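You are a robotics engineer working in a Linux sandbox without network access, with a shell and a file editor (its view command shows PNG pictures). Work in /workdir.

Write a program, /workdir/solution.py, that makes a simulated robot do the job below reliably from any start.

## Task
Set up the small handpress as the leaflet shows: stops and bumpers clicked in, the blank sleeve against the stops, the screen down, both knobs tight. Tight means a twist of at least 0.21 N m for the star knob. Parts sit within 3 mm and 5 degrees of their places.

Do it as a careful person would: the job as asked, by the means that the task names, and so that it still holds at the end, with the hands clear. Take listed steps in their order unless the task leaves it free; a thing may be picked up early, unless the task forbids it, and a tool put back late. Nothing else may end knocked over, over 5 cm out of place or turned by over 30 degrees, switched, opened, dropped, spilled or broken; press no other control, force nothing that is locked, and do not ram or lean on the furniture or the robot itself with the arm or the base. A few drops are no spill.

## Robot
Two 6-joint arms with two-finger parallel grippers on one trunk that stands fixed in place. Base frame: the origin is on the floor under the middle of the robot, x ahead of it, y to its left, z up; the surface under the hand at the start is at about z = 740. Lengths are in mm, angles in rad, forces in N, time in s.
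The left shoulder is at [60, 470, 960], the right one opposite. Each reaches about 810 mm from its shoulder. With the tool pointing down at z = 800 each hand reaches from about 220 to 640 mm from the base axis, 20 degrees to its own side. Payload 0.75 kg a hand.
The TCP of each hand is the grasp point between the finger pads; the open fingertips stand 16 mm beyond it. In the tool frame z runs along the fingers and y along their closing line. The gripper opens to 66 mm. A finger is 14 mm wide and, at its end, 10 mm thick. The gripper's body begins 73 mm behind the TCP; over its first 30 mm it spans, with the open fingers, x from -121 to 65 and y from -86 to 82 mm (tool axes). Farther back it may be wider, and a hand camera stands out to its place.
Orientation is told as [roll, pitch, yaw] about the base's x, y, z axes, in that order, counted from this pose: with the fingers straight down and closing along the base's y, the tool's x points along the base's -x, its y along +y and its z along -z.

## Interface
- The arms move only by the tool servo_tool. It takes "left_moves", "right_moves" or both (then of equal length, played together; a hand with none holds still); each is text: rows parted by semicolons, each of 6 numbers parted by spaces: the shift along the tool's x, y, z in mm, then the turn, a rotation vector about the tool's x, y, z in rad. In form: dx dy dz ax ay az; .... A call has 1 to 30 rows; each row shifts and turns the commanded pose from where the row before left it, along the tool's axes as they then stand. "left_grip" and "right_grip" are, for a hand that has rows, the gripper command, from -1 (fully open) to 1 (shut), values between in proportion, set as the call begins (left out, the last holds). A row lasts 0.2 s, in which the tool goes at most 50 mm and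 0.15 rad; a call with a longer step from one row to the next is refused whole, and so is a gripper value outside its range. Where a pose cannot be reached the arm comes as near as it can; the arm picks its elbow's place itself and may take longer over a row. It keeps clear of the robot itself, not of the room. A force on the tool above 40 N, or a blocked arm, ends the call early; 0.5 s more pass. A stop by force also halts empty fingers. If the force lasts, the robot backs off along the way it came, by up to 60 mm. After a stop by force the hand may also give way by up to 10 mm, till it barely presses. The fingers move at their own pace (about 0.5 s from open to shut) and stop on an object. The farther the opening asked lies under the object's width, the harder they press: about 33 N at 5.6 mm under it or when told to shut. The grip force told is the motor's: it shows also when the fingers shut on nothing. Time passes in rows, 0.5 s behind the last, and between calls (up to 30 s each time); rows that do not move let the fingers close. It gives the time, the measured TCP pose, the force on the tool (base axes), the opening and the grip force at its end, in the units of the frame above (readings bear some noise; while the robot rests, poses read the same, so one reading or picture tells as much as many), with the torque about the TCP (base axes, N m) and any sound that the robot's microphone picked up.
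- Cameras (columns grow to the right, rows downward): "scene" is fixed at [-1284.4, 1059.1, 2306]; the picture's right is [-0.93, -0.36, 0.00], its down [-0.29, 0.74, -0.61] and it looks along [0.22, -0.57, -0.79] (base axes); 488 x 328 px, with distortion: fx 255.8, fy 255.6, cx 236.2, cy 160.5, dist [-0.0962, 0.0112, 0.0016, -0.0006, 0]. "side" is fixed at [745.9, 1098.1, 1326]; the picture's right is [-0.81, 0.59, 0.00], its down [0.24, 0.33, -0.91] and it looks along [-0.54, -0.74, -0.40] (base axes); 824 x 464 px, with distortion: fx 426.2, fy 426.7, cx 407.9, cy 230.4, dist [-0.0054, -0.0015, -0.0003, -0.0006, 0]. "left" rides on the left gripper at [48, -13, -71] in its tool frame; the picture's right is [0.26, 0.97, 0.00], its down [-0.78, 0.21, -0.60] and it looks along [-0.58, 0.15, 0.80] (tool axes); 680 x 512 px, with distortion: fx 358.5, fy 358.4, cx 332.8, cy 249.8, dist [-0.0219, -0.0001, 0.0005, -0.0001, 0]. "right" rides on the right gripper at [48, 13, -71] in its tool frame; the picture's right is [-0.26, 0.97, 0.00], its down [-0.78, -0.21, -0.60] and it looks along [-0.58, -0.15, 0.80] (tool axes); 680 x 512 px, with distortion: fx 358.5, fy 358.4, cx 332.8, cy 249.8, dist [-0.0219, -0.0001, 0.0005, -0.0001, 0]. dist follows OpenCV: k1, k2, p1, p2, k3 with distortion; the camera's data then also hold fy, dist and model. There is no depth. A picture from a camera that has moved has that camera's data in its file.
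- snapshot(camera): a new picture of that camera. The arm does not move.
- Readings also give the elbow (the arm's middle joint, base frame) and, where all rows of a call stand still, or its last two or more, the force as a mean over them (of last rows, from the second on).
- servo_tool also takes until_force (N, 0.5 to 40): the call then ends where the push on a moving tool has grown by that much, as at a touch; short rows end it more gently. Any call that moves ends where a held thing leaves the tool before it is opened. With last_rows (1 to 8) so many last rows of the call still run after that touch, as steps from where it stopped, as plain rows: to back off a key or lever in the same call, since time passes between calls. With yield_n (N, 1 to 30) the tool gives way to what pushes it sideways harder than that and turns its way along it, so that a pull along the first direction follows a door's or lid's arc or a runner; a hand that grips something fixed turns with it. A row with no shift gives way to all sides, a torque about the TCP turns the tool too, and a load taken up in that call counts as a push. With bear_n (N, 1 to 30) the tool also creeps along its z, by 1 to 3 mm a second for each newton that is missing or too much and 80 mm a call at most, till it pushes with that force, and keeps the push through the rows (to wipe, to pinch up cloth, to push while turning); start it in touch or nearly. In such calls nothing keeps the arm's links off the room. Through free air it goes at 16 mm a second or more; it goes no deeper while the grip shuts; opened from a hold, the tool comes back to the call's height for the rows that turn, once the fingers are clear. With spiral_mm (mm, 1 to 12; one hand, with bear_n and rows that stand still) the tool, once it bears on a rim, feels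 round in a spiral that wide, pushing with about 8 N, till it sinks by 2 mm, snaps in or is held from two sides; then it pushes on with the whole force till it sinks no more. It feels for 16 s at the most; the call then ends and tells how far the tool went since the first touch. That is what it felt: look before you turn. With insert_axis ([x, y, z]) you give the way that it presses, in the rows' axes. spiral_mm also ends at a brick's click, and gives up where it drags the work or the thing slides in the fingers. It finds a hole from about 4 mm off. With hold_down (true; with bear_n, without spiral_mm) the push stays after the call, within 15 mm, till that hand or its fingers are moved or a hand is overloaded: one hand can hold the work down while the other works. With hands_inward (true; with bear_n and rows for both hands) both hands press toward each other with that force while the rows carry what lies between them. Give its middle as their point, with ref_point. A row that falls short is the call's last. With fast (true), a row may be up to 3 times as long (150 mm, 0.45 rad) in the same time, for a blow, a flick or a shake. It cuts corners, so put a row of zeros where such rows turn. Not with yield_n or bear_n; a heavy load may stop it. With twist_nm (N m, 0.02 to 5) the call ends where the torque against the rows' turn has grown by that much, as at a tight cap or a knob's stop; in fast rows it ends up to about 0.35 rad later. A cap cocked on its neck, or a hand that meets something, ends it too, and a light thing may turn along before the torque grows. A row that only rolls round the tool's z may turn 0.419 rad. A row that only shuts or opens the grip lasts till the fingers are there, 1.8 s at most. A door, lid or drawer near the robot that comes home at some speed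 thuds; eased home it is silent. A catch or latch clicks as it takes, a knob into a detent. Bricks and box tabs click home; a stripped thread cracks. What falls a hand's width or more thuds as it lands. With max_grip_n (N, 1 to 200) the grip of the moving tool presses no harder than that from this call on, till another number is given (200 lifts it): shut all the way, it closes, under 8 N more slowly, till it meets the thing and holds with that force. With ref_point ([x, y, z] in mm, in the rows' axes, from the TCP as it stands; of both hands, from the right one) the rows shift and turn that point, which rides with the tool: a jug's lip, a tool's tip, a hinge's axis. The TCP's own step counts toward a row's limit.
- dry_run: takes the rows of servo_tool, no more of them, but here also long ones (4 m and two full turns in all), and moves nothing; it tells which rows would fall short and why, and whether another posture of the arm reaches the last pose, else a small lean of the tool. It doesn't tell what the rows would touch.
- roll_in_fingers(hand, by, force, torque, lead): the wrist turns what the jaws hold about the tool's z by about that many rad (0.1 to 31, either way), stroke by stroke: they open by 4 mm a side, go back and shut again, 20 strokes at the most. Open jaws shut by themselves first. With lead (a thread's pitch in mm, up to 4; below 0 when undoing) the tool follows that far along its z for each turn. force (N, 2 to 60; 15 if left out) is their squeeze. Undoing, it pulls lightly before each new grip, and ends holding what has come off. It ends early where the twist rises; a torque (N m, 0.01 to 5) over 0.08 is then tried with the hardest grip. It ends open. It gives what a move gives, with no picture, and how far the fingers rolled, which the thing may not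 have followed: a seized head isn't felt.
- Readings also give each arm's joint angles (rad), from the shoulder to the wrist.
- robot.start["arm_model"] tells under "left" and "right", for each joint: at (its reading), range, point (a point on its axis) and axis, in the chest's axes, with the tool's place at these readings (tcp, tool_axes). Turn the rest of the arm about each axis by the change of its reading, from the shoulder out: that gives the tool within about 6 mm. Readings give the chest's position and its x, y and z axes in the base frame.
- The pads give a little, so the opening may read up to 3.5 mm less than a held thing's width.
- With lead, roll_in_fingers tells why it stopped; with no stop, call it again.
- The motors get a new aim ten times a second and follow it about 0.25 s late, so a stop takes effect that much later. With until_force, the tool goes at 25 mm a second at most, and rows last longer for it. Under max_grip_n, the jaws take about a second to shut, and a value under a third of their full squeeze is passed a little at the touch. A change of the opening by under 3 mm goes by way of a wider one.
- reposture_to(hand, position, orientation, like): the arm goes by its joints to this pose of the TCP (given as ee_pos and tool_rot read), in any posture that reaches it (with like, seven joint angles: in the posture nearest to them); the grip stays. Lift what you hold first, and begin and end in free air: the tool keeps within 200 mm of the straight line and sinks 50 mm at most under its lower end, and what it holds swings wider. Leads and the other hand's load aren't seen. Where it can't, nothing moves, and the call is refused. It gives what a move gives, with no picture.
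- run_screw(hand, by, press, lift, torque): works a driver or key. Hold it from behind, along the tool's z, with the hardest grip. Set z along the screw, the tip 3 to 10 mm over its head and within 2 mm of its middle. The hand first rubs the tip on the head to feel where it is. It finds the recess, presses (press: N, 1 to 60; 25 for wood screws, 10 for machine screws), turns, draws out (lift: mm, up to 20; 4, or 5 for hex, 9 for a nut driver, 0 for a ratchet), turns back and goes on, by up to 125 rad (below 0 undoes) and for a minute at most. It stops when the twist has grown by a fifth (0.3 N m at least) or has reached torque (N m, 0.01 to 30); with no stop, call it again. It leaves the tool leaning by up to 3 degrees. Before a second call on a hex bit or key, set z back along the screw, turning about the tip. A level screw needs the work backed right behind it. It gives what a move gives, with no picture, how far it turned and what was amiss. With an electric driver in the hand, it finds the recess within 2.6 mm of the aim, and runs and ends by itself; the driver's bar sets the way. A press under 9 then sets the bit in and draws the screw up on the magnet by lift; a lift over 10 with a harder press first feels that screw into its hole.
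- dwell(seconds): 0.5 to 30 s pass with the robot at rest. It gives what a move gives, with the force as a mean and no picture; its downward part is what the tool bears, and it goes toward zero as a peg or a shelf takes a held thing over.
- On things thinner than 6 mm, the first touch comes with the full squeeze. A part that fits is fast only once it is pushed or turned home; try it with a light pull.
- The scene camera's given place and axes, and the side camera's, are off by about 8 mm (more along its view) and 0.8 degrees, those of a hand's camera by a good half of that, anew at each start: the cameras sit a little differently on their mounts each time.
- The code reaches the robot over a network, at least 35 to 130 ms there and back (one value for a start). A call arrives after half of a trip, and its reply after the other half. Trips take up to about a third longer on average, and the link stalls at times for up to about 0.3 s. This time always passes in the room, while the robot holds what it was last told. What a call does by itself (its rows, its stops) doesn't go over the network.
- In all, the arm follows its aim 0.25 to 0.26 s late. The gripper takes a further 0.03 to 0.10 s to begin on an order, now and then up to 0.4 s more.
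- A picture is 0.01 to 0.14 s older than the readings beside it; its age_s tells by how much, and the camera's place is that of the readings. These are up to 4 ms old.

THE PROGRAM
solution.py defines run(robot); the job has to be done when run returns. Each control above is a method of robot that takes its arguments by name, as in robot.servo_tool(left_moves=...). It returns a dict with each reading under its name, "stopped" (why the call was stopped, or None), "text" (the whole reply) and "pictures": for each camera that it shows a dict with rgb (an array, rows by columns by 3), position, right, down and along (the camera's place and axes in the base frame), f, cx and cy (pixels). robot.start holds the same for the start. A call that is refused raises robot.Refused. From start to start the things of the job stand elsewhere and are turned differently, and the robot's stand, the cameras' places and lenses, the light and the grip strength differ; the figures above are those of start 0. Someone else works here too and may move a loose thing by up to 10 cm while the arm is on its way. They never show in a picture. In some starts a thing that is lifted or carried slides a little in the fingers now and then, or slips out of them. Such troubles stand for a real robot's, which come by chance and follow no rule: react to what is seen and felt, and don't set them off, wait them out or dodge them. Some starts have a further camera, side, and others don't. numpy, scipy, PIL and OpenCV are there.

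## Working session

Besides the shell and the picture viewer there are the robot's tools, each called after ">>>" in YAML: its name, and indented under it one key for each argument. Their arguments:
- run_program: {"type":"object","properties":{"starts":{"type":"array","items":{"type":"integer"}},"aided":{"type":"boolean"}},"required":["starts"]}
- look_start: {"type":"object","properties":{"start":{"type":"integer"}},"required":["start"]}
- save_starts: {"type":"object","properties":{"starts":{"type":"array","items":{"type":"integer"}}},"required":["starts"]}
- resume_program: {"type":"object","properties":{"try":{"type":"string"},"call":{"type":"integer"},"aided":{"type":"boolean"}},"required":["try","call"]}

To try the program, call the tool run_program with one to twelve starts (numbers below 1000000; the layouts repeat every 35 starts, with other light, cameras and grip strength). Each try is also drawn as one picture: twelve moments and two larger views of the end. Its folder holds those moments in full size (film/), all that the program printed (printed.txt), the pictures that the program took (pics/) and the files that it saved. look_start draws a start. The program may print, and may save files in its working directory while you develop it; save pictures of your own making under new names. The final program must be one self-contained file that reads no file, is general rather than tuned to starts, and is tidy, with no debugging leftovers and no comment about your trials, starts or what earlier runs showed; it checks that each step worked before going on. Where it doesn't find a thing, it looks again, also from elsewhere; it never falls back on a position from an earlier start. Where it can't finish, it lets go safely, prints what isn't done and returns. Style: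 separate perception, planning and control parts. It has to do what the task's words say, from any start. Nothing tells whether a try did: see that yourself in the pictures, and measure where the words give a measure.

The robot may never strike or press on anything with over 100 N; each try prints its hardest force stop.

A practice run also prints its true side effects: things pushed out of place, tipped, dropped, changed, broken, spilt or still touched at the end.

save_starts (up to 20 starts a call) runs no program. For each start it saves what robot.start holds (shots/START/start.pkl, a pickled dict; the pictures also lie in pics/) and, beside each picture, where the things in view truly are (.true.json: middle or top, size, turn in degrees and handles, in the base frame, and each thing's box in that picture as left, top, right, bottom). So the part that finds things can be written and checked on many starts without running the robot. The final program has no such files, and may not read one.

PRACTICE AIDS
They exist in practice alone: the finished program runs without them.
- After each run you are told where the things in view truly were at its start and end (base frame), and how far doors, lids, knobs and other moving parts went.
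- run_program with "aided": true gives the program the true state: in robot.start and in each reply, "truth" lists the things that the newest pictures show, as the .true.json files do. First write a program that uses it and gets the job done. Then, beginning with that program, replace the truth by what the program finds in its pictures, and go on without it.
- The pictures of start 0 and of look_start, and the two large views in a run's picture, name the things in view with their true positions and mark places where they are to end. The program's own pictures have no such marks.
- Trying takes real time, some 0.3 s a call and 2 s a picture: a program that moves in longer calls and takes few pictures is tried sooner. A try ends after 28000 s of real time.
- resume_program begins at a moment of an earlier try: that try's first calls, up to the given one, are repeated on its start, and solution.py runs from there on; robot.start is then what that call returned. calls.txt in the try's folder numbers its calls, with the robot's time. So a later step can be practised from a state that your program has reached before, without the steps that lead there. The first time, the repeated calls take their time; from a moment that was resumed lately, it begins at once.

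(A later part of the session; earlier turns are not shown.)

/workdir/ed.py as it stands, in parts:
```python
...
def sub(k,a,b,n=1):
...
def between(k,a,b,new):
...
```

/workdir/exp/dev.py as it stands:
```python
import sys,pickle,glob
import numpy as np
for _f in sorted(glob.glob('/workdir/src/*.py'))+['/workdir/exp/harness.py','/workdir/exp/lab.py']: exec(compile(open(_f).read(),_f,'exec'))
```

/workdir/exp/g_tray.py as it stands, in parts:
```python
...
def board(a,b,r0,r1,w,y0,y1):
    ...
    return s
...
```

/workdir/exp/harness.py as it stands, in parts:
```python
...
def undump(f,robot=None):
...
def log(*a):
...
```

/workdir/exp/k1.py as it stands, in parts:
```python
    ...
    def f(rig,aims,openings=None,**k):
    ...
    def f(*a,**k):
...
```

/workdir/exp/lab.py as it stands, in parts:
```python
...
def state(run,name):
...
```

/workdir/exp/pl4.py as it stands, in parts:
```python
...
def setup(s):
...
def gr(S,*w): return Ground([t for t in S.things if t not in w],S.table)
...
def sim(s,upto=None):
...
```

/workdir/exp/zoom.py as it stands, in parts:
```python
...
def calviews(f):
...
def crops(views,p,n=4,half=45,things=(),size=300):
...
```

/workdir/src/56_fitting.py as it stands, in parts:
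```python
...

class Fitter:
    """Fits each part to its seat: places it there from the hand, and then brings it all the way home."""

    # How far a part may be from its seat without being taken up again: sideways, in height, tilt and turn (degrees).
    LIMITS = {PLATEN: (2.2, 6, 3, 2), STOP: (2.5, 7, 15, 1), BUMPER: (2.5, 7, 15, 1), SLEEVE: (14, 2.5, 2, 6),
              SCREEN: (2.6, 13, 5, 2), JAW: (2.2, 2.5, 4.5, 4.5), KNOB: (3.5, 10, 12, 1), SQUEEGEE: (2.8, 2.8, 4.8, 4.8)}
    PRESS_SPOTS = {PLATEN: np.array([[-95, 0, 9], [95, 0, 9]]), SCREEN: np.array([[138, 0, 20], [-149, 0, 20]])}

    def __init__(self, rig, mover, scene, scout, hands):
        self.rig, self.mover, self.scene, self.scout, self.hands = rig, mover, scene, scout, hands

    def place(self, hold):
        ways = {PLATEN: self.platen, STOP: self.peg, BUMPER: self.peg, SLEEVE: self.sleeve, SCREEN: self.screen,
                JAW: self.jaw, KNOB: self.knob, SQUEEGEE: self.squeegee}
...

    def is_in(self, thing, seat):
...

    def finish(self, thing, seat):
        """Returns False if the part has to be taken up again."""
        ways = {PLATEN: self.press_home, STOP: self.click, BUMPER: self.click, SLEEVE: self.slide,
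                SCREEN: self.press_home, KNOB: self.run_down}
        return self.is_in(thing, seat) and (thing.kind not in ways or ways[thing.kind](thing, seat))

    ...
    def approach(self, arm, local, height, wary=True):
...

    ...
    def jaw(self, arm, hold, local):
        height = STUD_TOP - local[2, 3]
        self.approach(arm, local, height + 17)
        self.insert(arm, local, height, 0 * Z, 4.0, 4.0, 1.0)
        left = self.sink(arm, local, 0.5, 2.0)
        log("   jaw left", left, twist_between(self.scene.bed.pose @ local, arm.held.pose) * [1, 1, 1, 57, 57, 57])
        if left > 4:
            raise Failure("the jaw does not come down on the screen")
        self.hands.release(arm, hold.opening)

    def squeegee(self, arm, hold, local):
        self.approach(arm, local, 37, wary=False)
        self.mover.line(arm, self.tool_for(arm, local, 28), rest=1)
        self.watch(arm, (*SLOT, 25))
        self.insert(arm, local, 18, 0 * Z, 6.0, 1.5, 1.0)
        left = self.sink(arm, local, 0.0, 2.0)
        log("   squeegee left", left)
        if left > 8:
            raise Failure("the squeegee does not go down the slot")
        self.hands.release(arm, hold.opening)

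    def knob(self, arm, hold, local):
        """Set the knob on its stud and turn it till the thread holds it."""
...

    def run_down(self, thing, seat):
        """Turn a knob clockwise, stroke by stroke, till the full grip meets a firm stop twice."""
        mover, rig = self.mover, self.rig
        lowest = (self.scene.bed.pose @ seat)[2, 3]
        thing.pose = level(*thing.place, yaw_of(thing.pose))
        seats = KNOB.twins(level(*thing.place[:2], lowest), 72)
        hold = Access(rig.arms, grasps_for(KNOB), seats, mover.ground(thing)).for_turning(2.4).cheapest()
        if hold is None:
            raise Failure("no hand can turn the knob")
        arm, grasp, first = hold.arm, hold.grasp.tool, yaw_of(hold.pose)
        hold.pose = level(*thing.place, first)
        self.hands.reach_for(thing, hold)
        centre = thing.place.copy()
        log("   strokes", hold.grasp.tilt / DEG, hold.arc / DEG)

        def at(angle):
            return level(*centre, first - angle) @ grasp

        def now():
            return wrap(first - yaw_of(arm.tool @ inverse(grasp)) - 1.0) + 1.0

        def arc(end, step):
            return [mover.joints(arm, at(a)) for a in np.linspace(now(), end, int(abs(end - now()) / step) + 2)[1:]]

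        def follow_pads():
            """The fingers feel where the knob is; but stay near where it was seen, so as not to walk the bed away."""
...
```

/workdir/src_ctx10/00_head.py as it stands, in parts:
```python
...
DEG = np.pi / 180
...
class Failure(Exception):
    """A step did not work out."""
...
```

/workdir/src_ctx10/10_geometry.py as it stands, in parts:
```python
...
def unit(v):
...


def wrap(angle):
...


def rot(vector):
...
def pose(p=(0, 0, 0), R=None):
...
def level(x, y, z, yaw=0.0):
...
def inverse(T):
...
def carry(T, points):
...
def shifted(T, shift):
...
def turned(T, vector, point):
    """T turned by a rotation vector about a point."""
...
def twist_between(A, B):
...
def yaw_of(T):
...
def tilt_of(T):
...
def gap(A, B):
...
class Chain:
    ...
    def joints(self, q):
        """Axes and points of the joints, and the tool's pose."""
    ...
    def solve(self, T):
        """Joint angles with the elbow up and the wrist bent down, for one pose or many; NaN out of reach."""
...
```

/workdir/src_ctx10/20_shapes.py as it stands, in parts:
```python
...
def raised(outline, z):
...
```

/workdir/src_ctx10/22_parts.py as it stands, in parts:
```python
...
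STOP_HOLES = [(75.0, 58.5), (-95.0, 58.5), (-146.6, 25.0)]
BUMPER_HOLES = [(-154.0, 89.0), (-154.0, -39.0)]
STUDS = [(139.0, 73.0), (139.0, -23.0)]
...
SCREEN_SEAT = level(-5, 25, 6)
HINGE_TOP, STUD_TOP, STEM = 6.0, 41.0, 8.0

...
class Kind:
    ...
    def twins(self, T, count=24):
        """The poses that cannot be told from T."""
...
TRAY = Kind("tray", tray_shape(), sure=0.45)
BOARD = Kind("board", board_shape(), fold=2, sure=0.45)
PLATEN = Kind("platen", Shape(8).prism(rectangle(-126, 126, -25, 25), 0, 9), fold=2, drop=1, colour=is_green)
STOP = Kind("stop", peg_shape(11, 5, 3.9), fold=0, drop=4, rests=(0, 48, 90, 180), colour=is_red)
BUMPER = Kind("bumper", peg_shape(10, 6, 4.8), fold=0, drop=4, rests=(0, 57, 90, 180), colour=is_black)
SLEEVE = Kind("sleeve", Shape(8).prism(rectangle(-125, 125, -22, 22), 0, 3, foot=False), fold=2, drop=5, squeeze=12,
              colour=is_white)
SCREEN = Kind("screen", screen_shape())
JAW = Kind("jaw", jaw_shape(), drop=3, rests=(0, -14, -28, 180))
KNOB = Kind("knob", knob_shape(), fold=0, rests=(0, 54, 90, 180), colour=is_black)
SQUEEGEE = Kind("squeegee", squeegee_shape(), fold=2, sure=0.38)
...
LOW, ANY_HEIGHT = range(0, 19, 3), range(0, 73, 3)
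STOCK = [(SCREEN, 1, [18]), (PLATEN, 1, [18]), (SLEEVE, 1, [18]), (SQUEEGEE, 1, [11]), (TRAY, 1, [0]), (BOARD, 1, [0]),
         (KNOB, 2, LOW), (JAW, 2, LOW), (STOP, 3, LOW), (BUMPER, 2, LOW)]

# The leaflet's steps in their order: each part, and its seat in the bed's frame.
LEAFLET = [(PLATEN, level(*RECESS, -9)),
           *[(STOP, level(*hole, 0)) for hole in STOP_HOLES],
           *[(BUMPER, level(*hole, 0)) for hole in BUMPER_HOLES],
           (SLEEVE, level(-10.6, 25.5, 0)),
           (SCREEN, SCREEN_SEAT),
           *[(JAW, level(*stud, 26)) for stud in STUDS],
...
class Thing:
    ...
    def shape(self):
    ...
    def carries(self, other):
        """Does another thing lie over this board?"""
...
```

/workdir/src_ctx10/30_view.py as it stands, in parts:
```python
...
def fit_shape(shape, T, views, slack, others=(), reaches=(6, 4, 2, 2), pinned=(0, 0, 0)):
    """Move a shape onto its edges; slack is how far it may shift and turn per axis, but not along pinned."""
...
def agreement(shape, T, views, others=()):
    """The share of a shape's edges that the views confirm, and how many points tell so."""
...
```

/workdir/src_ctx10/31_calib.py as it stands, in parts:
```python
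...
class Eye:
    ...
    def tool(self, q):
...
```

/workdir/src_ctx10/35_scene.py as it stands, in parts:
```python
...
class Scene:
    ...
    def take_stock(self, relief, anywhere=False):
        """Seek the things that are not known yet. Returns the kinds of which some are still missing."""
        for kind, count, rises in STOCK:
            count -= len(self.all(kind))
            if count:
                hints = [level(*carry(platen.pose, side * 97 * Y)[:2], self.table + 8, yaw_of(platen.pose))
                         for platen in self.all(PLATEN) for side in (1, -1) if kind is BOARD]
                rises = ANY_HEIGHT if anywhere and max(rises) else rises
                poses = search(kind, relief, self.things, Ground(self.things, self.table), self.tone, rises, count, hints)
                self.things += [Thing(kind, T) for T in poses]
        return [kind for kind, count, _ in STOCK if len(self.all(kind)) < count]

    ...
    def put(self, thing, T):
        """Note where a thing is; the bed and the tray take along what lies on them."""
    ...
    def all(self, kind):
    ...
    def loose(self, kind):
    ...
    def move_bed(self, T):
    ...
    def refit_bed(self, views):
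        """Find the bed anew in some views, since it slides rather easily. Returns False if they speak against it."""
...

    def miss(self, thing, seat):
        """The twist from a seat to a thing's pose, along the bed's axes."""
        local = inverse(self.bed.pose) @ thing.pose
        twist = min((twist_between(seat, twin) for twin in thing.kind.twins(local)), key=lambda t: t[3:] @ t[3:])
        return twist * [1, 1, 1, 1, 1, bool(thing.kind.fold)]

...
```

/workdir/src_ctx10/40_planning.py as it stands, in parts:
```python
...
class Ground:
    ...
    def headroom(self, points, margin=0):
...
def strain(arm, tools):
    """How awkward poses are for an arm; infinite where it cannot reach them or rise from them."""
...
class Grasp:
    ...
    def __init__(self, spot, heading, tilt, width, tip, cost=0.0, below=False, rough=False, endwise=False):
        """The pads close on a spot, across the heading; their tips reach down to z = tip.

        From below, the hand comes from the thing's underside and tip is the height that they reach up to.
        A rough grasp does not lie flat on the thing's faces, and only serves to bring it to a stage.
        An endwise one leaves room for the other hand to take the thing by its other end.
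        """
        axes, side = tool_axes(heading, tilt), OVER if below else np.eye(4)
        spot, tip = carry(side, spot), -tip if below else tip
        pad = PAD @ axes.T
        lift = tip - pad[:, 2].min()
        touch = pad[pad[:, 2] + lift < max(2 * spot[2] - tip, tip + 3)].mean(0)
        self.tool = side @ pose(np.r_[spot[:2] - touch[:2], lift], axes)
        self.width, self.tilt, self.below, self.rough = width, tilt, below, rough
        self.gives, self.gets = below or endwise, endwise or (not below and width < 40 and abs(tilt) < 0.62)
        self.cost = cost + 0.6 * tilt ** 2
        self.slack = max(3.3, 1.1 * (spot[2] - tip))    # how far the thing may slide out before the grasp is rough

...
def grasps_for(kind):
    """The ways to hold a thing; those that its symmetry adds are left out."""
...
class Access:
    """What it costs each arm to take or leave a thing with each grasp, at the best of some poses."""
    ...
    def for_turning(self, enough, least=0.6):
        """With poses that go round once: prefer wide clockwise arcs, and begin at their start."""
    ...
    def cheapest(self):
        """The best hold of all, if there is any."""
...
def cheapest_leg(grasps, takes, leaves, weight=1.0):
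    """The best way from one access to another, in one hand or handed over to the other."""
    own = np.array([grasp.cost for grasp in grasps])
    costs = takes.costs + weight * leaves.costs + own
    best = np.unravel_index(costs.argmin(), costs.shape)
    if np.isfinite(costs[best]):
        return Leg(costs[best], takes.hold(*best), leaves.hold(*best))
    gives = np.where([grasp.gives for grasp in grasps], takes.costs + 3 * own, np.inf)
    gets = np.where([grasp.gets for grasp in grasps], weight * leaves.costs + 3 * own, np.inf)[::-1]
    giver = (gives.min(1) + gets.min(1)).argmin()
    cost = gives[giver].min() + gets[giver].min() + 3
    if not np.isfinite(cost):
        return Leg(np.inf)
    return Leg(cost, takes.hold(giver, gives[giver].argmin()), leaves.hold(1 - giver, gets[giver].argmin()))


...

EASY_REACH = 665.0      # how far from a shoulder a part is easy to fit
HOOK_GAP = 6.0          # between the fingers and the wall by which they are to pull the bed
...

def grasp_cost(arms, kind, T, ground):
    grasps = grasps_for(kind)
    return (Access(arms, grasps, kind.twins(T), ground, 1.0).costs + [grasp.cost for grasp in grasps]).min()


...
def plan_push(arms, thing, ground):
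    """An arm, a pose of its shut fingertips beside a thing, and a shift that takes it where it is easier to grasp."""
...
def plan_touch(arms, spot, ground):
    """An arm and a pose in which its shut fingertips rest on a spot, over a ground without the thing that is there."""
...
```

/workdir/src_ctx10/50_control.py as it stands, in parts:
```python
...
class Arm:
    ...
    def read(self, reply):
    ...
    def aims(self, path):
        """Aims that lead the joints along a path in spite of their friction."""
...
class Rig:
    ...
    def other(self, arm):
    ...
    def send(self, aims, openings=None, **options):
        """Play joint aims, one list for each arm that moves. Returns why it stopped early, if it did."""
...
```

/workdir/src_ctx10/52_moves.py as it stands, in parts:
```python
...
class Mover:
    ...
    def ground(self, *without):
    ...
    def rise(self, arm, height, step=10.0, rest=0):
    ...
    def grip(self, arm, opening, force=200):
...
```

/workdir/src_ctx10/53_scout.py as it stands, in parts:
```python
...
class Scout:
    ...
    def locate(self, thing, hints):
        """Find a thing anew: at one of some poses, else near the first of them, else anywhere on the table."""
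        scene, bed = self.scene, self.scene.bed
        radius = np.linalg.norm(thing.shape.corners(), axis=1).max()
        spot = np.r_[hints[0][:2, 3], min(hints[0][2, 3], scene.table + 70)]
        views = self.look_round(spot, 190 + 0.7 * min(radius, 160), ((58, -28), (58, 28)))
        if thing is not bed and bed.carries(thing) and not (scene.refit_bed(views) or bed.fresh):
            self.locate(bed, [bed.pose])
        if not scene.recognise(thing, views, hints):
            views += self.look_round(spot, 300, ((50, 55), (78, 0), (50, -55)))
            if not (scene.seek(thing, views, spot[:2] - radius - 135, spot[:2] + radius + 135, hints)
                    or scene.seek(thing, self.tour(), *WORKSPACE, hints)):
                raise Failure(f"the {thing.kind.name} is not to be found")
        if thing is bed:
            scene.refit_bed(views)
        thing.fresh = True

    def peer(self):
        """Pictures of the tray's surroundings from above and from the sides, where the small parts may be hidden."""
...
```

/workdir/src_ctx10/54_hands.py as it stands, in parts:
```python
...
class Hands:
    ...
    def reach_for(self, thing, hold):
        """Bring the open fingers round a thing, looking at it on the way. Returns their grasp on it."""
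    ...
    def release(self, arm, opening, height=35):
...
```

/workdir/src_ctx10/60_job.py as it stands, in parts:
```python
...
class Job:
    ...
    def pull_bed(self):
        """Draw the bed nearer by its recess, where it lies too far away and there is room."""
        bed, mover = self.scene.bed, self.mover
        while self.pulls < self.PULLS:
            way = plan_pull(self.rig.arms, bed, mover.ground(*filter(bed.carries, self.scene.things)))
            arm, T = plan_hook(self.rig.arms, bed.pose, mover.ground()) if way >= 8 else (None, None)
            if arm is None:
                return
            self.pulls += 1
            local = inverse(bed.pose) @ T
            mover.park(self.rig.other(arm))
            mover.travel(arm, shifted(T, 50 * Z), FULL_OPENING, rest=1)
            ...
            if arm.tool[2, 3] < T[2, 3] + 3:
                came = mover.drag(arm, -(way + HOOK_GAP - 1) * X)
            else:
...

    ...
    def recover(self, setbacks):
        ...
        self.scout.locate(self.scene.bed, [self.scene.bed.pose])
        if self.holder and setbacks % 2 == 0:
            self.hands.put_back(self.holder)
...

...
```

```bash
cd /workdir; export OMP_NUM_THREADS=1 OPENBLAS_NUM_THREADS=1; cat > /tmp/t.py <<'E'
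import sys; sys.argv=sys.argv[:1]
exec(open('/workdir/exp/pl4.py').read())
for s in (18,12):
  S,A=setup(s); b0=S.bed.pose
  for w in (30,36,40,44,48,52,56,60):
    S.move_bed(shifted(b0,-w*X)); g=gr(S)
    sp=carry(S.bed.pose, raised(STUDS + STOP_HOLES + BUMPER_HOLES, 0))[:,None]-np.array([a.chain.shoulder for a in A])
    out=[]
    for k,T in LEAFLET[3:6]:
        h=Access(A,grasps_for(k),k.twins(S.bed.pose@T),g,k.drop); c=h.costs.min(); h=h.cheapest()
        try: arm,P=plan_touch(A,carry(S.bed.pose@T,6*Z),g); t='%.1f'%strain(arm,P[None])[0]
        except Failure: t='no'
        out.append('%s %.1f t%s q2 %s touch %s'%(k.name,c,h and round(h.grasp.tilt/DEG),h and h.arm.solve(h.tool)[2].round(2),t))
    print(s,w,np.linalg.norm(sp[...,:2],axis=2).min(1).max().round(),*out,sep=' | ')
E
python3 /tmp/t.py
```

```text
18 | 30 | 746.0 | stop inf tNone q2 None touch 1.1 | bumper 0.7 t45 q2 0.85 touch 0.6 | bumper inf tNone q2 None touch 1.7
18 | 36 | 742.0 | stop 1.4 t50 q2 0.72 touch 1.0 | bumper 0.7 t40 q2 0.78 touch 0.5 | bumper 1.4 t45 q2 0.67 touch 1.0
18 | 40 | 739.0 | stop 1.3 t50 q2 0.76 touch 0.9 | bumper 0.6 t40 q2 0.81 touch 0.5 | bumper 1.2 t50 q2 0.71 touch 0.8
18 | 44 | 735.0 | stop 1.2 t50 q2 0.79 touch 1.0 | bumper 0.6 t40 q2 0.85 touch 0.7 | bumper 1.1 t50 q2 0.74 touch 0.7
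18 | 48 | 732.0 | stop 1.1 t45 q2 0.7 touch 0.8 | bumper 0.5 t40 q2 0.89 touch 0.6 | bumper 1.0 t50 q2 0.78 touch 0.7
18 | 52 | 729.0 | stop 1.0 t45 q2 0.74 touch 0.7 | bumper 0.5 t35 q2 0.8 touch 0.5 | bumper 1.0 t50 q2 0.81 touch 1.0
18 | 56 | 726.0 | stop 0.9 t45 q2 0.78 touch 0.7 | bumper 0.5 t35 q2 0.81 touch 0.4 | bumper 0.9 t45 q2 0.73 touch 0.7
18 | 60 | 723.0 | stop 0.9 t45 q2 0.8 touch 0.6 | bumper 0.5 t35 q2 0.85 touch 0.4 | bumper 0.8 t45 q2 0.77 touch 0.6
12 | 30 | 739.0 | stop 0.9 t45 q2 0.76 touch 0.6 | bumper 0.5 t40 q2 0.85 touch 0.5 | bumper 1.5 t50 q2 0.67 touch 1.4
12 | 36 | 734.0 | stop 0.8 t40 q2 0.74 touch 0.7 | bumper 0.5 t35 q2 0.84 touch 0.4 | bumper 1.2 t50 q2 0.73 touch 0.9
12 | 40 | 731.0 | stop 0.8 t40 q2 0.77 touch 0.6 | bumper 0.5 t35 q2 0.88 touch 0.4 | bumper 1.1 t50 q2 0.77 touch 0.8
12 | 44 | 728.0 | stop 0.7 t40 q2 0.81 touch 0.5 | bumper 0.5 t35 q2 0.84 touch 0.4 | bumper 1.1 t50 q2 0.81 touch 0.7
12 | 48 | 724.0 | stop 0.7 t40 q2 0.84 touch 0.5 | bumper 0.5 t35 q2 0.87 touch 0.5 | bumper 1.0 t45 q2 0.72 touch 0.7
12 | 52 | 721.0 | stop 0.6 t40 q2 0.83 touch 0.5 | bumper 0.4 t35 q2 0.91 touch 0.4 | bumper 0.9 t45 q2 0.76 touch 0.9
12 | 56 | 718.0 | stop 0.6 t40 q2 0.87 touch 0.6 | bumper 0.4 t30 q2 0.86 touch 0.4 | bumper 0.8 t45 q2 0.8 touch 0.7
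12 | 60 | 715.0 | stop 0.6 t35 q2 0.79 touch 0.5 | bumper 0.4 t30 q2 0.89 touch 0.4 | bumper 0.8 t45 q2 0.84 touch 0.6
```

```bash
cd /workdir; python3 - <<'E'
from ed import *
# squeegee after the tray, with a hint
sub(22,'''STOCK = [(SCREEN, 1, [18]), (PLATEN, 1, [18]), (SLEEVE, 1, [18]), (SQUEEGEE, 1, [11]), (TRAY, 1, [0]), (BOARD, 1, [0]),
         (KNOB, 2, LOW), (JAW, 2, LOW), (STOP, 3, LOW), (BUMPER, 2, LOW)]
''','''STOCK = [(SCREEN, 1, [18]), (PLATEN, 1, [18]), (SLEEVE, 1, [18]), (TRAY, 1, [0]), (SQUEEGEE, 1, [11]), (BOARD, 1, [0]),
         (KNOB, 2, LOW), (JAW, 2, LOW), (STOP, 3, LOW), (BUMPER, 2, LOW)]
# Likely places of one kind of thing in the frame of another: the holder on the tray, and the board under the platen.
HINTS = [(SQUEEGEE, TRAY, level(127, 14, 3, np.pi / 2)), *[(BOARD, PLATEN, level(0, y, -10)) for y in (97, -97)]]
''')
sub(35,'''                hints = [level(*carry(platen.pose, side * 97 * Y)[:2], self.table + 8, yaw_of(platen.pose))
                         for platen in self.all(PLATEN) for side in (1, -1) if kind is BOARD]
''','''                hints = [other.pose @ T for sought, known, T in HINTS if sought is kind for other in self.all(known)]
''')
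sub(35,'''    def miss(self, thing, seat):''','''    def skew(self, jaw, views):
        """How far a fitted jaw is turned on its stud, as far as some views tell."""
        others = self.others(jaw)
        fits = [fit_shape(jaw.shape, jaw.pose @ level(0, 0, 0, yaw * DEG), views, (2, 2, 0.5, 0.01, 0.01, 0.1), others,
                          (5, 3, 2, 2)) for yaw in (-4, 0, 4)]
        score, T = max(((agreement(jaw.shape, T, views, others)[0], T) for T in fits), key=lambda pair: pair[0])
        log("   skew", twist_between(jaw.pose, T) * [1, 1, 1, 57, 57, 57], "%.2f" % score)
        return twist_between(jaw.pose, T)[5] * (score > 0.4)

    def miss(self, thing, seat):''')
# hand-over roles
sub(40,'''        self.width, self.tilt, self.below, self.rough = width, tilt, below, rough
        self.gives, self.gets = below or endwise, endwise or (not below and width < 40 and abs(tilt) < 0.62)
''','''        self.width, self.tilt, self.below, self.rough, self.endwise = width, tilt, below, rough, endwise
''')
sub(40,'''    gives = np.where([grasp.gives for grasp in grasps], takes.costs + 3 * own, np.inf)
    gets = np.where([grasp.gets for grasp in grasps], weight * leaves.costs + 3 * own, np.inf)[::-1]
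''','''    givers = getters = [grasp.endwise for grasp in grasps]
    if not any(givers):
        givers = [grasp.below for grasp in grasps]
        getters = [not grasp.below and grasp.width < 40 and abs(grasp.tilt) < 0.62 for grasp in grasps]
    gives = np.where(givers, takes.costs + 3 * own, np.inf)
    gets = np.where(getters, weight * leaves.costs + 3 * own, np.inf)[::-1]
''')
# pull
between(40,'EASY_REACH = ','def grasp_cost','''EASY_REACH, FULL_REACH = 665.0, 739.0   # how far from a shoulder a part is easy to fit, and can be fitted at all
HOOK_GAP = 6.0                          # between the fingers and the wall by which they are to pull the bed
LEEWAY = 41.0                           # how far the bed or the tray may end from where it stood


def free_way(board, way, ground, leeway=LEEWAY):
    """How far the bed or the tray may slide along a direction, over a ground without it and what it carries."""
    edges = board.shape.edges
    front = carry(board.pose, edges[edges[:, 3] @ board.pose[:3, :3].T @ way > 0.2, 0])
    lengths = np.arange(150.0)
    astray = np.linalg.norm((board.place - board.home + lengths[:, None] * way)[:, :2], axis=1)
    barred = (astray > leeway) & (np.gradient(astray) > 0)
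    barred |= ground.headroom(raised(front[:, :2], ground.table + 3) + (lengths[:, None, None] + 9) * way) < 0
    return max(np.r_[barred, True].argmax() - 1, 0)


def plan_pull(arms, bed, ground):
    """How far to pull the bed toward the robot, where its studs or holes lie too far away."""
    spans = carry(bed.pose, raised(STUDS + STOP_HOLES + BUMPER_HOLES, 0))[:, None] - [arm.chain.shoulder for arm in arms]
    farthest = np.array([np.linalg.norm((spans - way * X)[..., :2], axis=2).min(1).max() for way in range(150)])
    wanted, needed = np.sum(farthest > EASY_REACH), np.sum(farthest > FULL_REACH)
    return max(min(wanted, free_way(bed, -X, ground)),
               min(needed and needed + 7, free_way(bed, -X, ground, 1.4 * LEEWAY)))


''')
sub(60,'-(way + HOOK_GAP - 1) * X','-(way + HOOK_GAP + 1) * X')
sub(60,'if self.holder and setbacks % 2 == 0:','if self.holder and setbacks % 2 == 0 and self.part.kind is not SQUEEGEE:')
sub(53,'''        """Find a thing anew: at one of some poses, else near the first of them, else anywhere on the table."""''','''        """Find a thing anew: at one of some poses, else near the first of them, else anywhere. Returns the views."""''')
sub(53,'''        thing.fresh = True
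''','''        thing.fresh = True
        return views
''')
E
cat ed.py; grep -n "def between" -A6 ed.py >/dev/null; sed -n '/^def grasp_cost/,+3p' src/40_planning.py; python3 - <<'E'
import sys
exec(open('/workdir/exp/dev.py').read())
for n in (0,5,11,20):
    S=undump('/workdir/scenes/%d.pkl'%n); print((inverse(S.all(PLATEN)[0].pose)@S.all(BOARD)[0].pose)[:3,3])
E
```

```text
import glob
def F(k): return glob.glob('/workdir/src/%s_*.py'%k)[0] if isinstance(k,int) else k
def sub(k,a,b,n=1):
    f=F(k); s=open(f).read()
    if s.count(a)!=n: print('MISS',f,s.count(a),repr(a[:70])); return
    open(f,'w').write(s.replace(a,b))
def between(k,a,b,new):
    f=F(k); s=open(f).read()
    if a not in s or (b and b not in s[s.index(a):]): print('MISS',f,repr(a),repr(b)); return
    i=s.index(a); j=s.index(b,i) if b else len(s)
    open(f,'w').write(s[:i]+new+s[j:])
def grasp_cost(arms, kind, T, ground):
    grasps = grasps_for(kind)
    return (Access(arms, grasps, kind.twins(T), ground, 1.0).costs + [grasp.cost for grasp in grasps]).min()

[ -0.32 -97.13 -10.33]
[ -0.2  -96.93 -10.01]
[ -0.19 -97.2  -10.35]
[ -0.31 -96.92 -10.15]
```

```bash
cd /workdir; export OMP_NUM_THREADS=1 OPENBLAS_NUM_THREADS=1; python3 - <<'E'
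from ed import *
between(56,'    def run_down(self, thing, seat):',None,'''    def run_down(self, thing, seat):
        """Turn a knob down till it is tight. Where the jaw under it has crept askew, undo it and set that right."""
        scene = self.scene
        jaw = min(scene.all(JAW), key=lambda other: gap(other.pose, thing.pose))
        while True:
            Turner(self.hands, thing, seat).tighten()
            views = self.scout.locate(thing, [thing.pose, scene.bed.pose @ seat])
            if not self.is_in(thing, seat) or scene.miss(thing, seat)[2] > 2.5:
                raise Failure("the knob has stopped short of its jaw")
            skew = scene.skew(jaw, views)
            if abs(skew) < 3.7 * DEG or self.undoings == 3:
                return True
            self.undoings += 1
            Turner(self.hands, thing, seat).loosen()
            jaw.pose = scene.bed.pose @ jaw.seat @ level(0, 0, 0, skew)
            self.square(jaw, jaw.seat)
            self.scout.locate(thing, [thing.pose])
''')
sub(56,'''class Fitter:
''','''class Turner:
    """Turns a knob on its stud in strokes: grip, turn, let go, and back. Angles count clockwise."""

    LIGHT_GRIP, CLEAR = 28.0, 44.0      # openings

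    def __init__(self, hands, knob, seat):
        """Bring a hand's open fingers round the knob."""
        self.rig, self.mover, self.knob = hands.rig, hands.mover, knob
        self.lowest = (hands.scene.bed.pose @ seat)[2, 3]
        knob.pose = level(*knob.place, yaw_of(knob.pose))
        seats = KNOB.twins(level(*knob.place[:2], self.lowest), 72)
        hold = Access(self.rig.arms, grasps_for(KNOB), seats, self.mover.ground(knob)).for_turning(2.4).cheapest()
        if hold is None:
            raise Failure("no hand can turn the knob")
        self.arm, self.grasp, self.arc, self.first = hold.arm, hold.grasp.tool, hold.arc, yaw_of(hold.pose)
        hold.pose = level(*knob.place, self.first)
        hands.reach_for(knob, hold)
        self.seen, self.centre = knob.place.copy(), knob.place.copy()
        self.firm_arc = np.clip(self.arc / 2 + np.array([-0.5, 0.5]), 0, self.arc)
        log("   strokes", hold.grasp.tilt / DEG, hold.arc / DEG)

    @property
    def angle(self):
        return wrap(self.first - yaw_of(self.arm.tool @ inverse(self.grasp)) - 1.0) + 1.0

    def path(self, end, step):
        angles = np.linspace(self.angle, end, int(abs(end - self.angle) / step) + 2)[1:]
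        return [self.mover.joints(self.arm, level(*self.centre, self.first - angle) @ self.grasp) for angle in angles]

    def follow_pads(self):
        """The fingers feel where the knob is; but stay near where it was seen, so as not to walk the bed away."""
        across, felt = unit(self.arm.tool[:3, 1] * [1, 1, 0]), (self.arm.tool @ inverse(self.grasp))[:3, 3]
        self.centre += 0.5 * across * ((felt - self.centre) @ across)
        self.centre[:2] += 0.12 * (self.seen - self.centre)[:2]

    def stroke(self, begin, end, opening, step, twist):
        """Returns whether the knob has stopped the turn with that much of a twist."""
        arm, mover = self.arm, self.mover
        mover.run(arm, self.path(begin, 0.135), rest=1)
        mover.grip(arm, opening)
        if abs(arm.opening - 30.5) > 3:
            mover.grip(arm, self.CLEAR)
            raise Failure("the knob is not on its stud")
        self.follow_pads()
        stopped = self.rig.send({arm: arm.aims(self.path(end, step))}, twist_nm=twist)
        self.follow_pads()
        turn = self.angle - begin
        mover.grip(arm, self.CLEAR)
        self.centre[2] = max(self.centre[2] - THREAD_PITCH * turn / (2 * np.pi), self.lowest)
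        self.knob.pose = level(*self.centre)
        log("   stroke %.0f" % (turn / DEG), self.centre, stopped or "")
        return "torque" in (stopped or "")

    def tighten(self):
        """Turn lightly till the knob resists, and then till the full grip meets a firm stop twice."""
        for _ in range(int(9 * 2 * np.pi / self.arc)):
            if (self.stroke(0.0, self.arc, self.LIGHT_GRIP, 0.135, 0.12)
                    and all(self.stroke(*self.firm_arc, 0, 0.02, 0.4) for _ in range(2))):
                return self.mover.rise(self.arm, 35)
        raise Failure("the knob does not get tight")

    def loosen(self):
        for step in (0.025, 0.07):
            self.stroke(*self.firm_arc[::-1], 0, step, 1.2)
        self.mover.rise(self.arm, 35)


class Fitter:
''')
sub(56,'JAW: (2.2, 2.5, 4.5, 4.5)','JAW: (2.2, 2.5, 4.5, 7)')
sub(56,'''
    def __init__(self, rig, mover, scene, scout, hands):
        self.rig, self.mover, self.scene, self.scout, self.hands = rig, mover, scene, scout, hands
''','''    JAW_TURN = level(0, 0, 0, -1.2 * DEG)   # a jaw tends to creep the other way while its knob is run down

    def __init__(self, rig, mover, scene, scout, hands):
        self.rig, self.mover, self.scene, self.scout, self.hands = rig, mover, scene, scout, hands
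        self.undoings = 0   # of tight knobs
''')
sub(56,'SCREEN: self.press_home, KNOB: self.run_down}','SCREEN: self.press_home, JAW: self.straighten, KNOB: self.run_down}')
sub(56,'''        height = STUD_TOP - local[2, 3]
        self.approach(arm, local, height + 17)
''','''        height, local = STUD_TOP - local[2, 3], local @ self.JAW_TURN
        self.approach(arm, local, height + 17)
''')
sub(56,'''    def squeegee(self, arm, hold, local):''','''    def square(self, jaw, seat):
        """Turn a jaw straight on its stud, by shutting the fingers on its sides."""
        straight = level(*jaw.place, yaw_of(self.scene.bed.pose @ seat @ self.JAW_TURN))
        grasps = [grasp for grasp in grasps_for(JAW) if not (grasp.rough or grasp.below)]
        hold = Access(self.rig.arms, grasps, [straight], self.mover.ground(jaw)).cheapest()
        if hold is None:
            raise Failure("no hand can turn the jaw straight")
        self.hands.reach_for(jaw, hold)
        self.mover.grip(hold.arm, 0)
        log("   squared", hold.arm.opening, twist_between(hold.tool, hold.arm.tool) * [1, 1, 1, 57, 57, 57])
        self.hands.release(hold.arm, hold.opening)
        jaw.pose = straight

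    def straighten(self, thing, seat):
        if abs(self.scene.miss(thing, seat @ self.JAW_TURN)[5]) > 2.3 * DEG:
            self.square(thing, seat)
            self.scout.locate(thing, [thing.pose])
        return self.is_in(thing, seat)

    def squeegee(self, arm, hold, local):''')
sub(22,'HINGE_TOP, STUD_TOP, STEM = 6.0, 41.0, 8.0','HINGE_TOP, STUD_TOP, STEM, THREAD_PITCH = 6.0, 41.0, 8.0, 1.0')
E
cat > /tmp/t.py <<'E'
exec(open('/workdir/exp/dev.py').read())
import os,re
log=lambda *a:print(*a)
for run in ('054_start81','054_start86','053_start86','053_start81','053_start70','053_start99'):
    L=open('/workdir/runs/%s/log.txt'%run).read(); cp=[int(m[1]) for m in re.findall(r'CHECKPOINT (s\d+) (\d+)',L)]
    names=sorted([f[:-4] for f in os.listdir('/workdir/runs/%s/st'%run)],key=lambda f:int(f.split('_')[0]))
    ends=[cp[-1],10**6] if run<'054'[:3]+'z' and run.startswith('054') else cp[-2:]
    print(run)
    for k,e in enumerate(ends):
        nm=[n for n in names if int(n.split('_')[0])<=e][-2:]
        vs=[state(run,n) for n in nm]; S=vs[-1][1]; V=[v[0] for v in vs]; S.refit_bed(V)
        kn=min(S.loose(KNOB),key=lambda t:gap(t.pose,S.bed.pose@level(139,25,34)))
        jaw=min(S.all(JAW),key=lambda t:gap(t.pose,kn.pose)); S.skew(jaw,V)
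E
python3 /tmp/t.py | grep -v bed
```

```text
054_start81
   skew [ 0.1   0.09 -0.08 -0.18 -0.11  3.5 ] 0.73
   skew [ 0.16  0.99  0.3   0.17  0.07 -0.98] 0.70
054_start86
   skew [-0.13 -0.58 -0.52 -0.33 -0.27  1.65] 0.72
   skew [-0.18  0.49  0.14  0.06  0.22  0.7 ] 0.67
053_start86
   skew [ 0.66  0.49 -0.23 -0.35 -0.2   5.22] 0.77
   skew [-0.89 -0.23  0.78 -0.12  0.13 -0.35] 0.66
053_start81
   skew [-0.48  0.01 -0.29 -0.15 -0.19  4.51] 0.76
   skew [0.43 0.98 0.39 0.1  0.07 3.05] 0.75
053_start70
   skew [-0.27 -0.49 -0.   -0.13  0.04 -0.21] 0.73
   skew [ 0.09 -0.05  0.35 -0.06  0.06  1.17] 0.64
053_start99
   skew [ 0.12  0.91 -0.   -0.13 -0.07  0.45] 0.73
   skew [ 0.34  0.53 -0.56 -0.42  0.05  0.04] 0.72
```

```bash
cd /workdir; export OMP_NUM_THREADS=1 OPENBLAS_NUM_THREADS=1; (python3 exp/pl4.py 2 22 18 > /tmp/a.txt &  python3 exp/pl4.py 15 34 12 > /tmp/b.txt; wait); cat /tmp/a.txt /tmp/b.txt; ls runs | grep -E "start(2|22|15|34)$"
```

```text
2: pull41 pl1 st1 st1 st4 bu2 bu3 sl4s sc0 ja5s jaw![[ 693. -190.  745.] t25] NOPUSH kn4s kn4/60 sq1 10s
22: pull41 pl2 st1 st1 st1 bu1 bumper![[ 569. -286.  759.] t90] push[24. 14.] bumper![[ 591. -273.  759.] t90] NOPUSH sl1 sc1 ja4s ja12s kn3/60 kn2/60 sq1 10s
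18: pull47 pl3 st1 st2 st9sh bu2 bu7s sl2 sc3 ja1 ja1 kn1/60 kn1/60 squeegee![[ 684. -293.  752.] t3] tray[-41.   0.] sq14h 7s
15: pull41 pl2 st2 st1 st1 bu2 bumper![[ 568. -271.  756.] t57] push[-53.   0.] bu1 sl1 sc1 ja13s jaw![[ 702. -385.  747.] t0] tray[-41.   0.] ja5s kn5s kn2/60 sq1 11s
34: pull41 pl2 st2 st1 st1 bu1 bu1 sl2 sc0 jaw![[ 535. -277.  750.] t14] push[ 14. -24.] jaw![[ 547. -299.  750.] t14] push[ -0. -53.] ja12s jaw![[ 659. -347.  742.] t14] tray[-41.   0.] ja4s kn4s kn2/60 sq0 12s
12: pull41 pl9s st1 st1 st3 bu2 bu6s sl1 sc3 ja3 ja6 kn1/60 kn1/60 sq4 7s
011_start15
051_start2
052_start22
052_start34
```

```bash
cd /workdir; export OMP_NUM_THREADS=1 OPENBLAS_NUM_THREADS=1; cat > /tmp/t.py <<'E'
exec(open('/workdir/exp/zoom.py').read())
rows=[]
for run,n,p in (('051_start2',2,(693,-190,750)),('052_start22',22,(569,-286,759)),('052_start34',34,(535,-277,755))):
    V=calviews(run); S=undump('scenes/%d.pkl'%n)
    rows.append(crops(V,np.array(p,float),4,100,[(t.shape,t.pose) for t in S.things if np.linalg.norm(t.place-p)<15],340))
    print(n,*['%s%s t%.0f y%.0f'%(t.kind.name,t.place.round(),tilt_of(t.pose)/DEG,yaw_of(t.pose)/DEG) for t in S.things if np.linalg.norm(t.place-p)<220],sep='\n  ')
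cv2.imwrite('v/a.png',np.vstack(rows))
E
python3 /tmp/t.py | grep -v search
```

```text
2
  squeegee[ 628. -216.  750.] t4 y88
  tray[ 500. -225.  747.] t0 y-2
  bumper[ 622. -130.  755.] t0 y61
  jaw[ 693. -190.  745.] t25 y132
22
  sleeve[ 483. -463.  758.] t0 y-178
  squeegee[ 607. -347.  751.] t3 y92
  tray[ 480. -365.  749.] t0 y2
  jaw[ 625. -255.  752.] t14 y175
  jaw[ 495. -256.  762.] t0 y-89
  stop[ 470. -200.  748.] t0 y30
  stop[ 400. -214.  747.] t0 y30
  bumper[ 518. -195.  748.] t0 y61
  bumper[ 569. -286.  759.] t90 y-61
cal 887 0.19 [470.67   4.65 768.66] 0.5041472529929744
34
  sleeve[ 465. -403.  757.] t0 y-179
  squeegee[ 591. -289.  749.] t2 y91
  tray[ 464. -304.  747.] t0 y1
  knob[ 322. -299.  746.] t0 y23
  knob[ 397. -315.  747.] t0 y19
  jaw[ 535. -277.  750.] t14 y91
  jaw[ 659. -347.  742.] t14 y17
  stop[ 435. -178.  755.] t0 y30
  stop[ 383. -201.  760.] t0 y60
  bumper[ 552. -165.  748.] t0 y61
  bumper[ 483. -200.  762.] t0 y59
```

View /workdir/v/a.png

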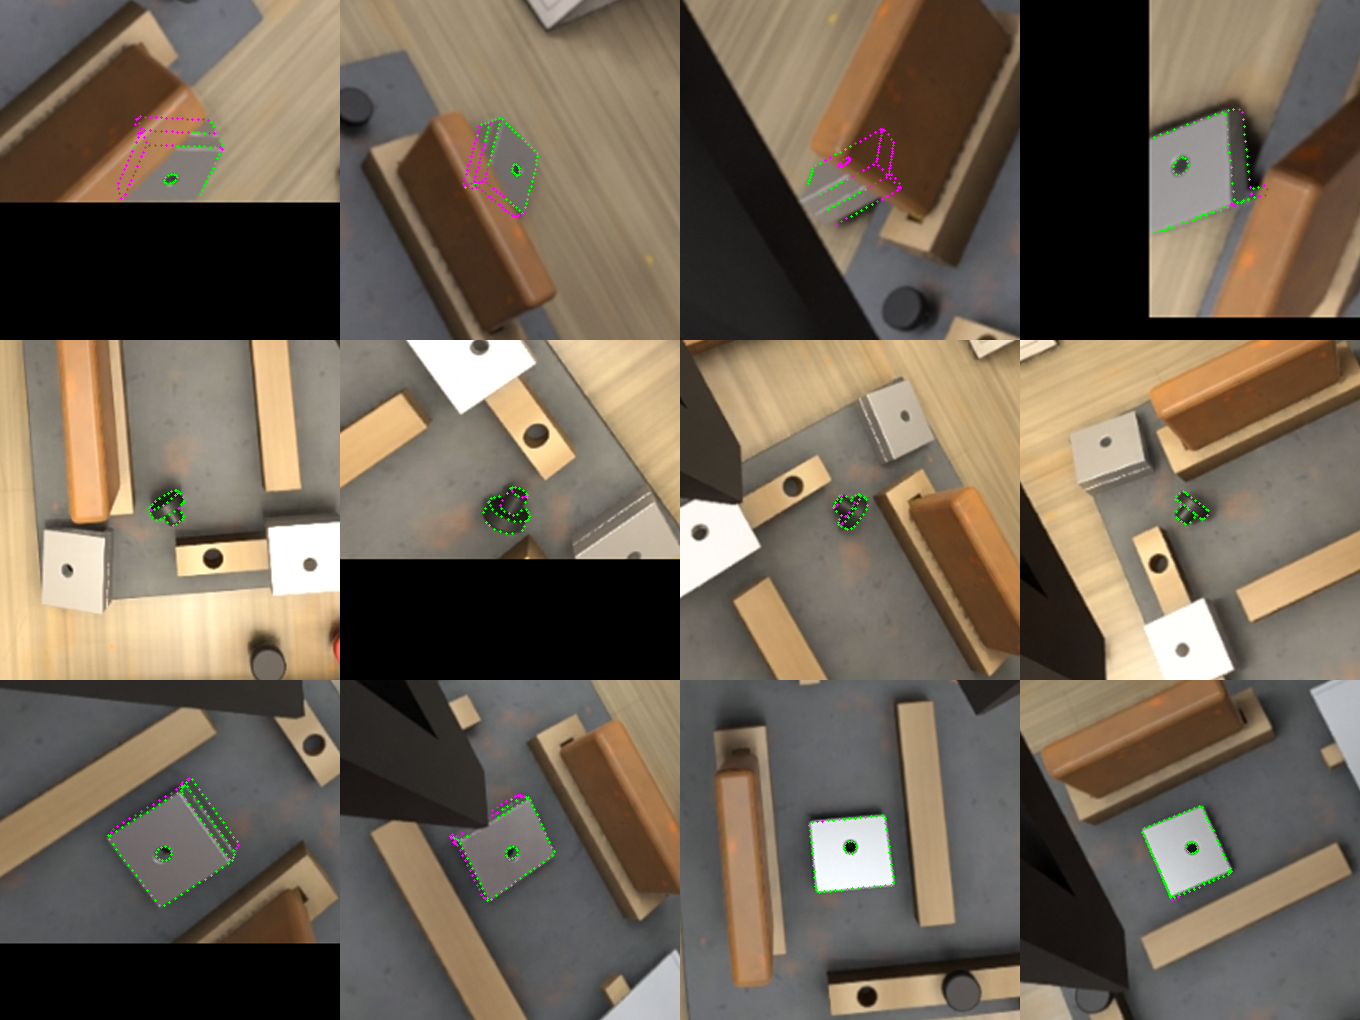

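```bash
cd /workdir; export OMP_NUM_THREADS=1 OPENBLAS_NUM_THREADS=1; cat > /tmp/t.py <<'E'
import sys; sys.argv=sys.argv[:1]
exec(open('/workdir/exp/pl4.py').read())
def show(A,t,T,g,tag):
    out=[]
    for d in (1,1.6,2.2,3):
        a=Access(A,grasps_for(t.kind),t.kind.twins(T),g,d); h=a.cheapest(); G=grasps_for(t.kind)
        out.append('%.1f n%d'%((a.costs+[x.cost for x in G]).min(),np.isfinite(a.costs).sum())+(' w%.0f t%.0f%s'%(h.grasp.width,h.grasp.tilt/DEG,'r'*h.grasp.rough) if h else ''))
    print(tag,*out,sep=' | ')
S,A=sim(34,8); t=min(S.loose(JAW),key=lambda t:t.place[0]); show(A,t,t.pose,gr(S,t),'34')
S,A=sim(2,9); t=S.loose(JAW)[0]; show(A,t,t.pose,gr(S,t),'2')
tr=S.all(TRAY)[0]; T0=tr.pose
for sh in ((-41,0),(-37,-17),(-26,-31),(0,-41)):
  S.put(tr,shifted(T0,(*sh,0))); show(A,t,t.pose,gr(S,t),'2 shifted %s'%(sh,))
  T=level(*t.place[:2],S.table+3.7,yaw_of(t.pose))@pose(R=rot(-Y*14*DEG)); show(A,t,T,gr(S,t),'   settled')
for n in (22,15):
  S,A=sim(n,5); t=S.loose(BUMPER)[0]; print(t.pose[:3,2]); show(A,t,t.pose,gr(S,t),n)
E
python3 /tmp/t.py
```

```text
34 | inf n0 | inf n0 | 5.3 n9 w36 t0 | 4.7 n10 w36 t0
2 | inf n0 | inf n0 | inf n0 | inf n0
2 shifted (-41, 0) | inf n0 | inf n0 | inf n0 | inf n0
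   settled | inf n0 | inf n0 | inf n0 | inf n0
2 shifted (-37, -17) | inf n0 | inf n0 | inf n0 | inf n0
   settled | inf n0 | inf n0 | inf n0 | inf n0
2 shifted (-26, -31) | inf n0 | inf n0 | inf n0 | inf n0
   settled | inf n0 | inf n0 | inf n0 | inf n0
2 shifted (0, -41) | inf n0 | inf n0 | inf n0 | inf n0
   settled | inf n0 | inf n0 | inf n0 | inf n0
[ 0.48 -0.88  0.  ]
22 | inf n0 | inf n0 | inf n0 | inf n0
[ 0.08 -0.84  0.54]
15 | inf n0 | inf n0 | inf n0 | inf n0
```

```bash
cd /workdir; export OMP_NUM_THREADS=1 OPENBLAS_NUM_THREADS=1; cat > /tmp/t.py <<'E'
import sys; sys.argv=sys.argv[:1]
exec(open('/workdir/exp/pl4.py').read())
def cost(A,t,T,g):
    G=grasps_for(t.kind); a=Access(A,G,t.kind.twins(T),g,2.2); return (a.costs+[x.cost for x in G]).min()
S,A=sim(2,9); t=S.loose(JAW)[0]; tr=S.all(TRAY)[0]; T0=tr.pose; P0=t.pose
print('bed',S.bed.place)
print('no squeegee',cost(A,t,t.pose,gr(S,t,*S.all(SQUEEGEE))))
T=level(*t.place[:2],S.table+3.7,yaw_of(t.pose))@pose(R=rot(-Y*14*DEG))
print('no squeegee, settled',cost(A,t,T,gr(S,t,*S.all(SQUEEGEE))))
for sh in ((0,0),(-41,0),(-26,-31),(0,-41),(-26,31)):
  S.put(tr,shifted(T0,(*sh,0))); g=gr(S,t); print('shift',sh)
  for dx in (0,-20,-40): print('  ',dx,*['%5.1f'%cost(A,t,shifted(T,(dx,dy,0)),g) for dy in (-50,-25,0,25,50,75,100)])
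  print('   yaw',*['%5.1f'%cost(A,t,turned(T,Z*a*DEG,T[:3,3]),g) for a in range(-90,91,15)])
  for P in (P0,T):
    t.pose=P; t0=time.time()
    try: a,TT,w=plan_push(A,t,g); print('   push',w,time.time()-t0)
    except Failure: print('   nopush')
  t.pose=P0
E
python3 /tmp/t.py
```

```text
bed [478.42  95.06 768.56]
no squeegee inf
no squeegee, settled 3.821539811458827
shift (0, 0)
   0   inf   inf   inf   inf   inf   inf   inf
   -20   inf   inf   inf   inf   inf   inf   inf
   -40   inf   inf   inf   inf   inf   inf   inf
   yaw   inf   inf   inf   inf   inf   inf   inf   inf   inf   inf   inf   inf   inf
   nopush
   nopush
shift (-41, 0)
   0   inf   inf   inf   inf   inf   inf   inf
   -20   inf   inf   inf   inf   inf   inf   inf
   -40   7.0   inf   inf   inf   inf   inf   inf
   yaw   inf   inf   inf   inf   inf   inf   inf   inf   inf   inf   inf   inf   inf
   push [ 0. 28.  0.] 1.0165023803710938
   push [ 0. 28.  0.] 0.9602329730987549
shift (-26, -31)
   0   inf   inf   inf   inf   inf   inf   inf
   -20   inf   inf   inf   inf   inf   inf   3.9
   -40   inf   inf   inf   inf   inf   3.6   inf
   yaw   inf   inf   inf   inf   inf   inf   inf   inf   inf   inf   inf   inf   inf
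   nopush
   nopush
shift (0, -41)
   0   inf   inf   inf   inf   inf   inf   inf
   -20   inf   inf   inf   inf   inf   inf   inf
   -40   inf   inf   inf   inf   inf   inf   3.8
   yaw   inf   inf   inf   inf   inf   inf   inf   inf   inf   inf   inf   inf   inf
   nopush
   nopush
shift (-26, 31)
   0   8.8   inf   inf   inf   inf   inf   inf
   -20   5.4   inf   inf   inf   inf   inf   inf
   -40   4.5   inf   inf   inf   inf   inf   inf
   yaw   inf   inf   inf   inf   inf   inf   inf   inf   inf   inf   inf   inf   inf
   nopush
   nopush
```

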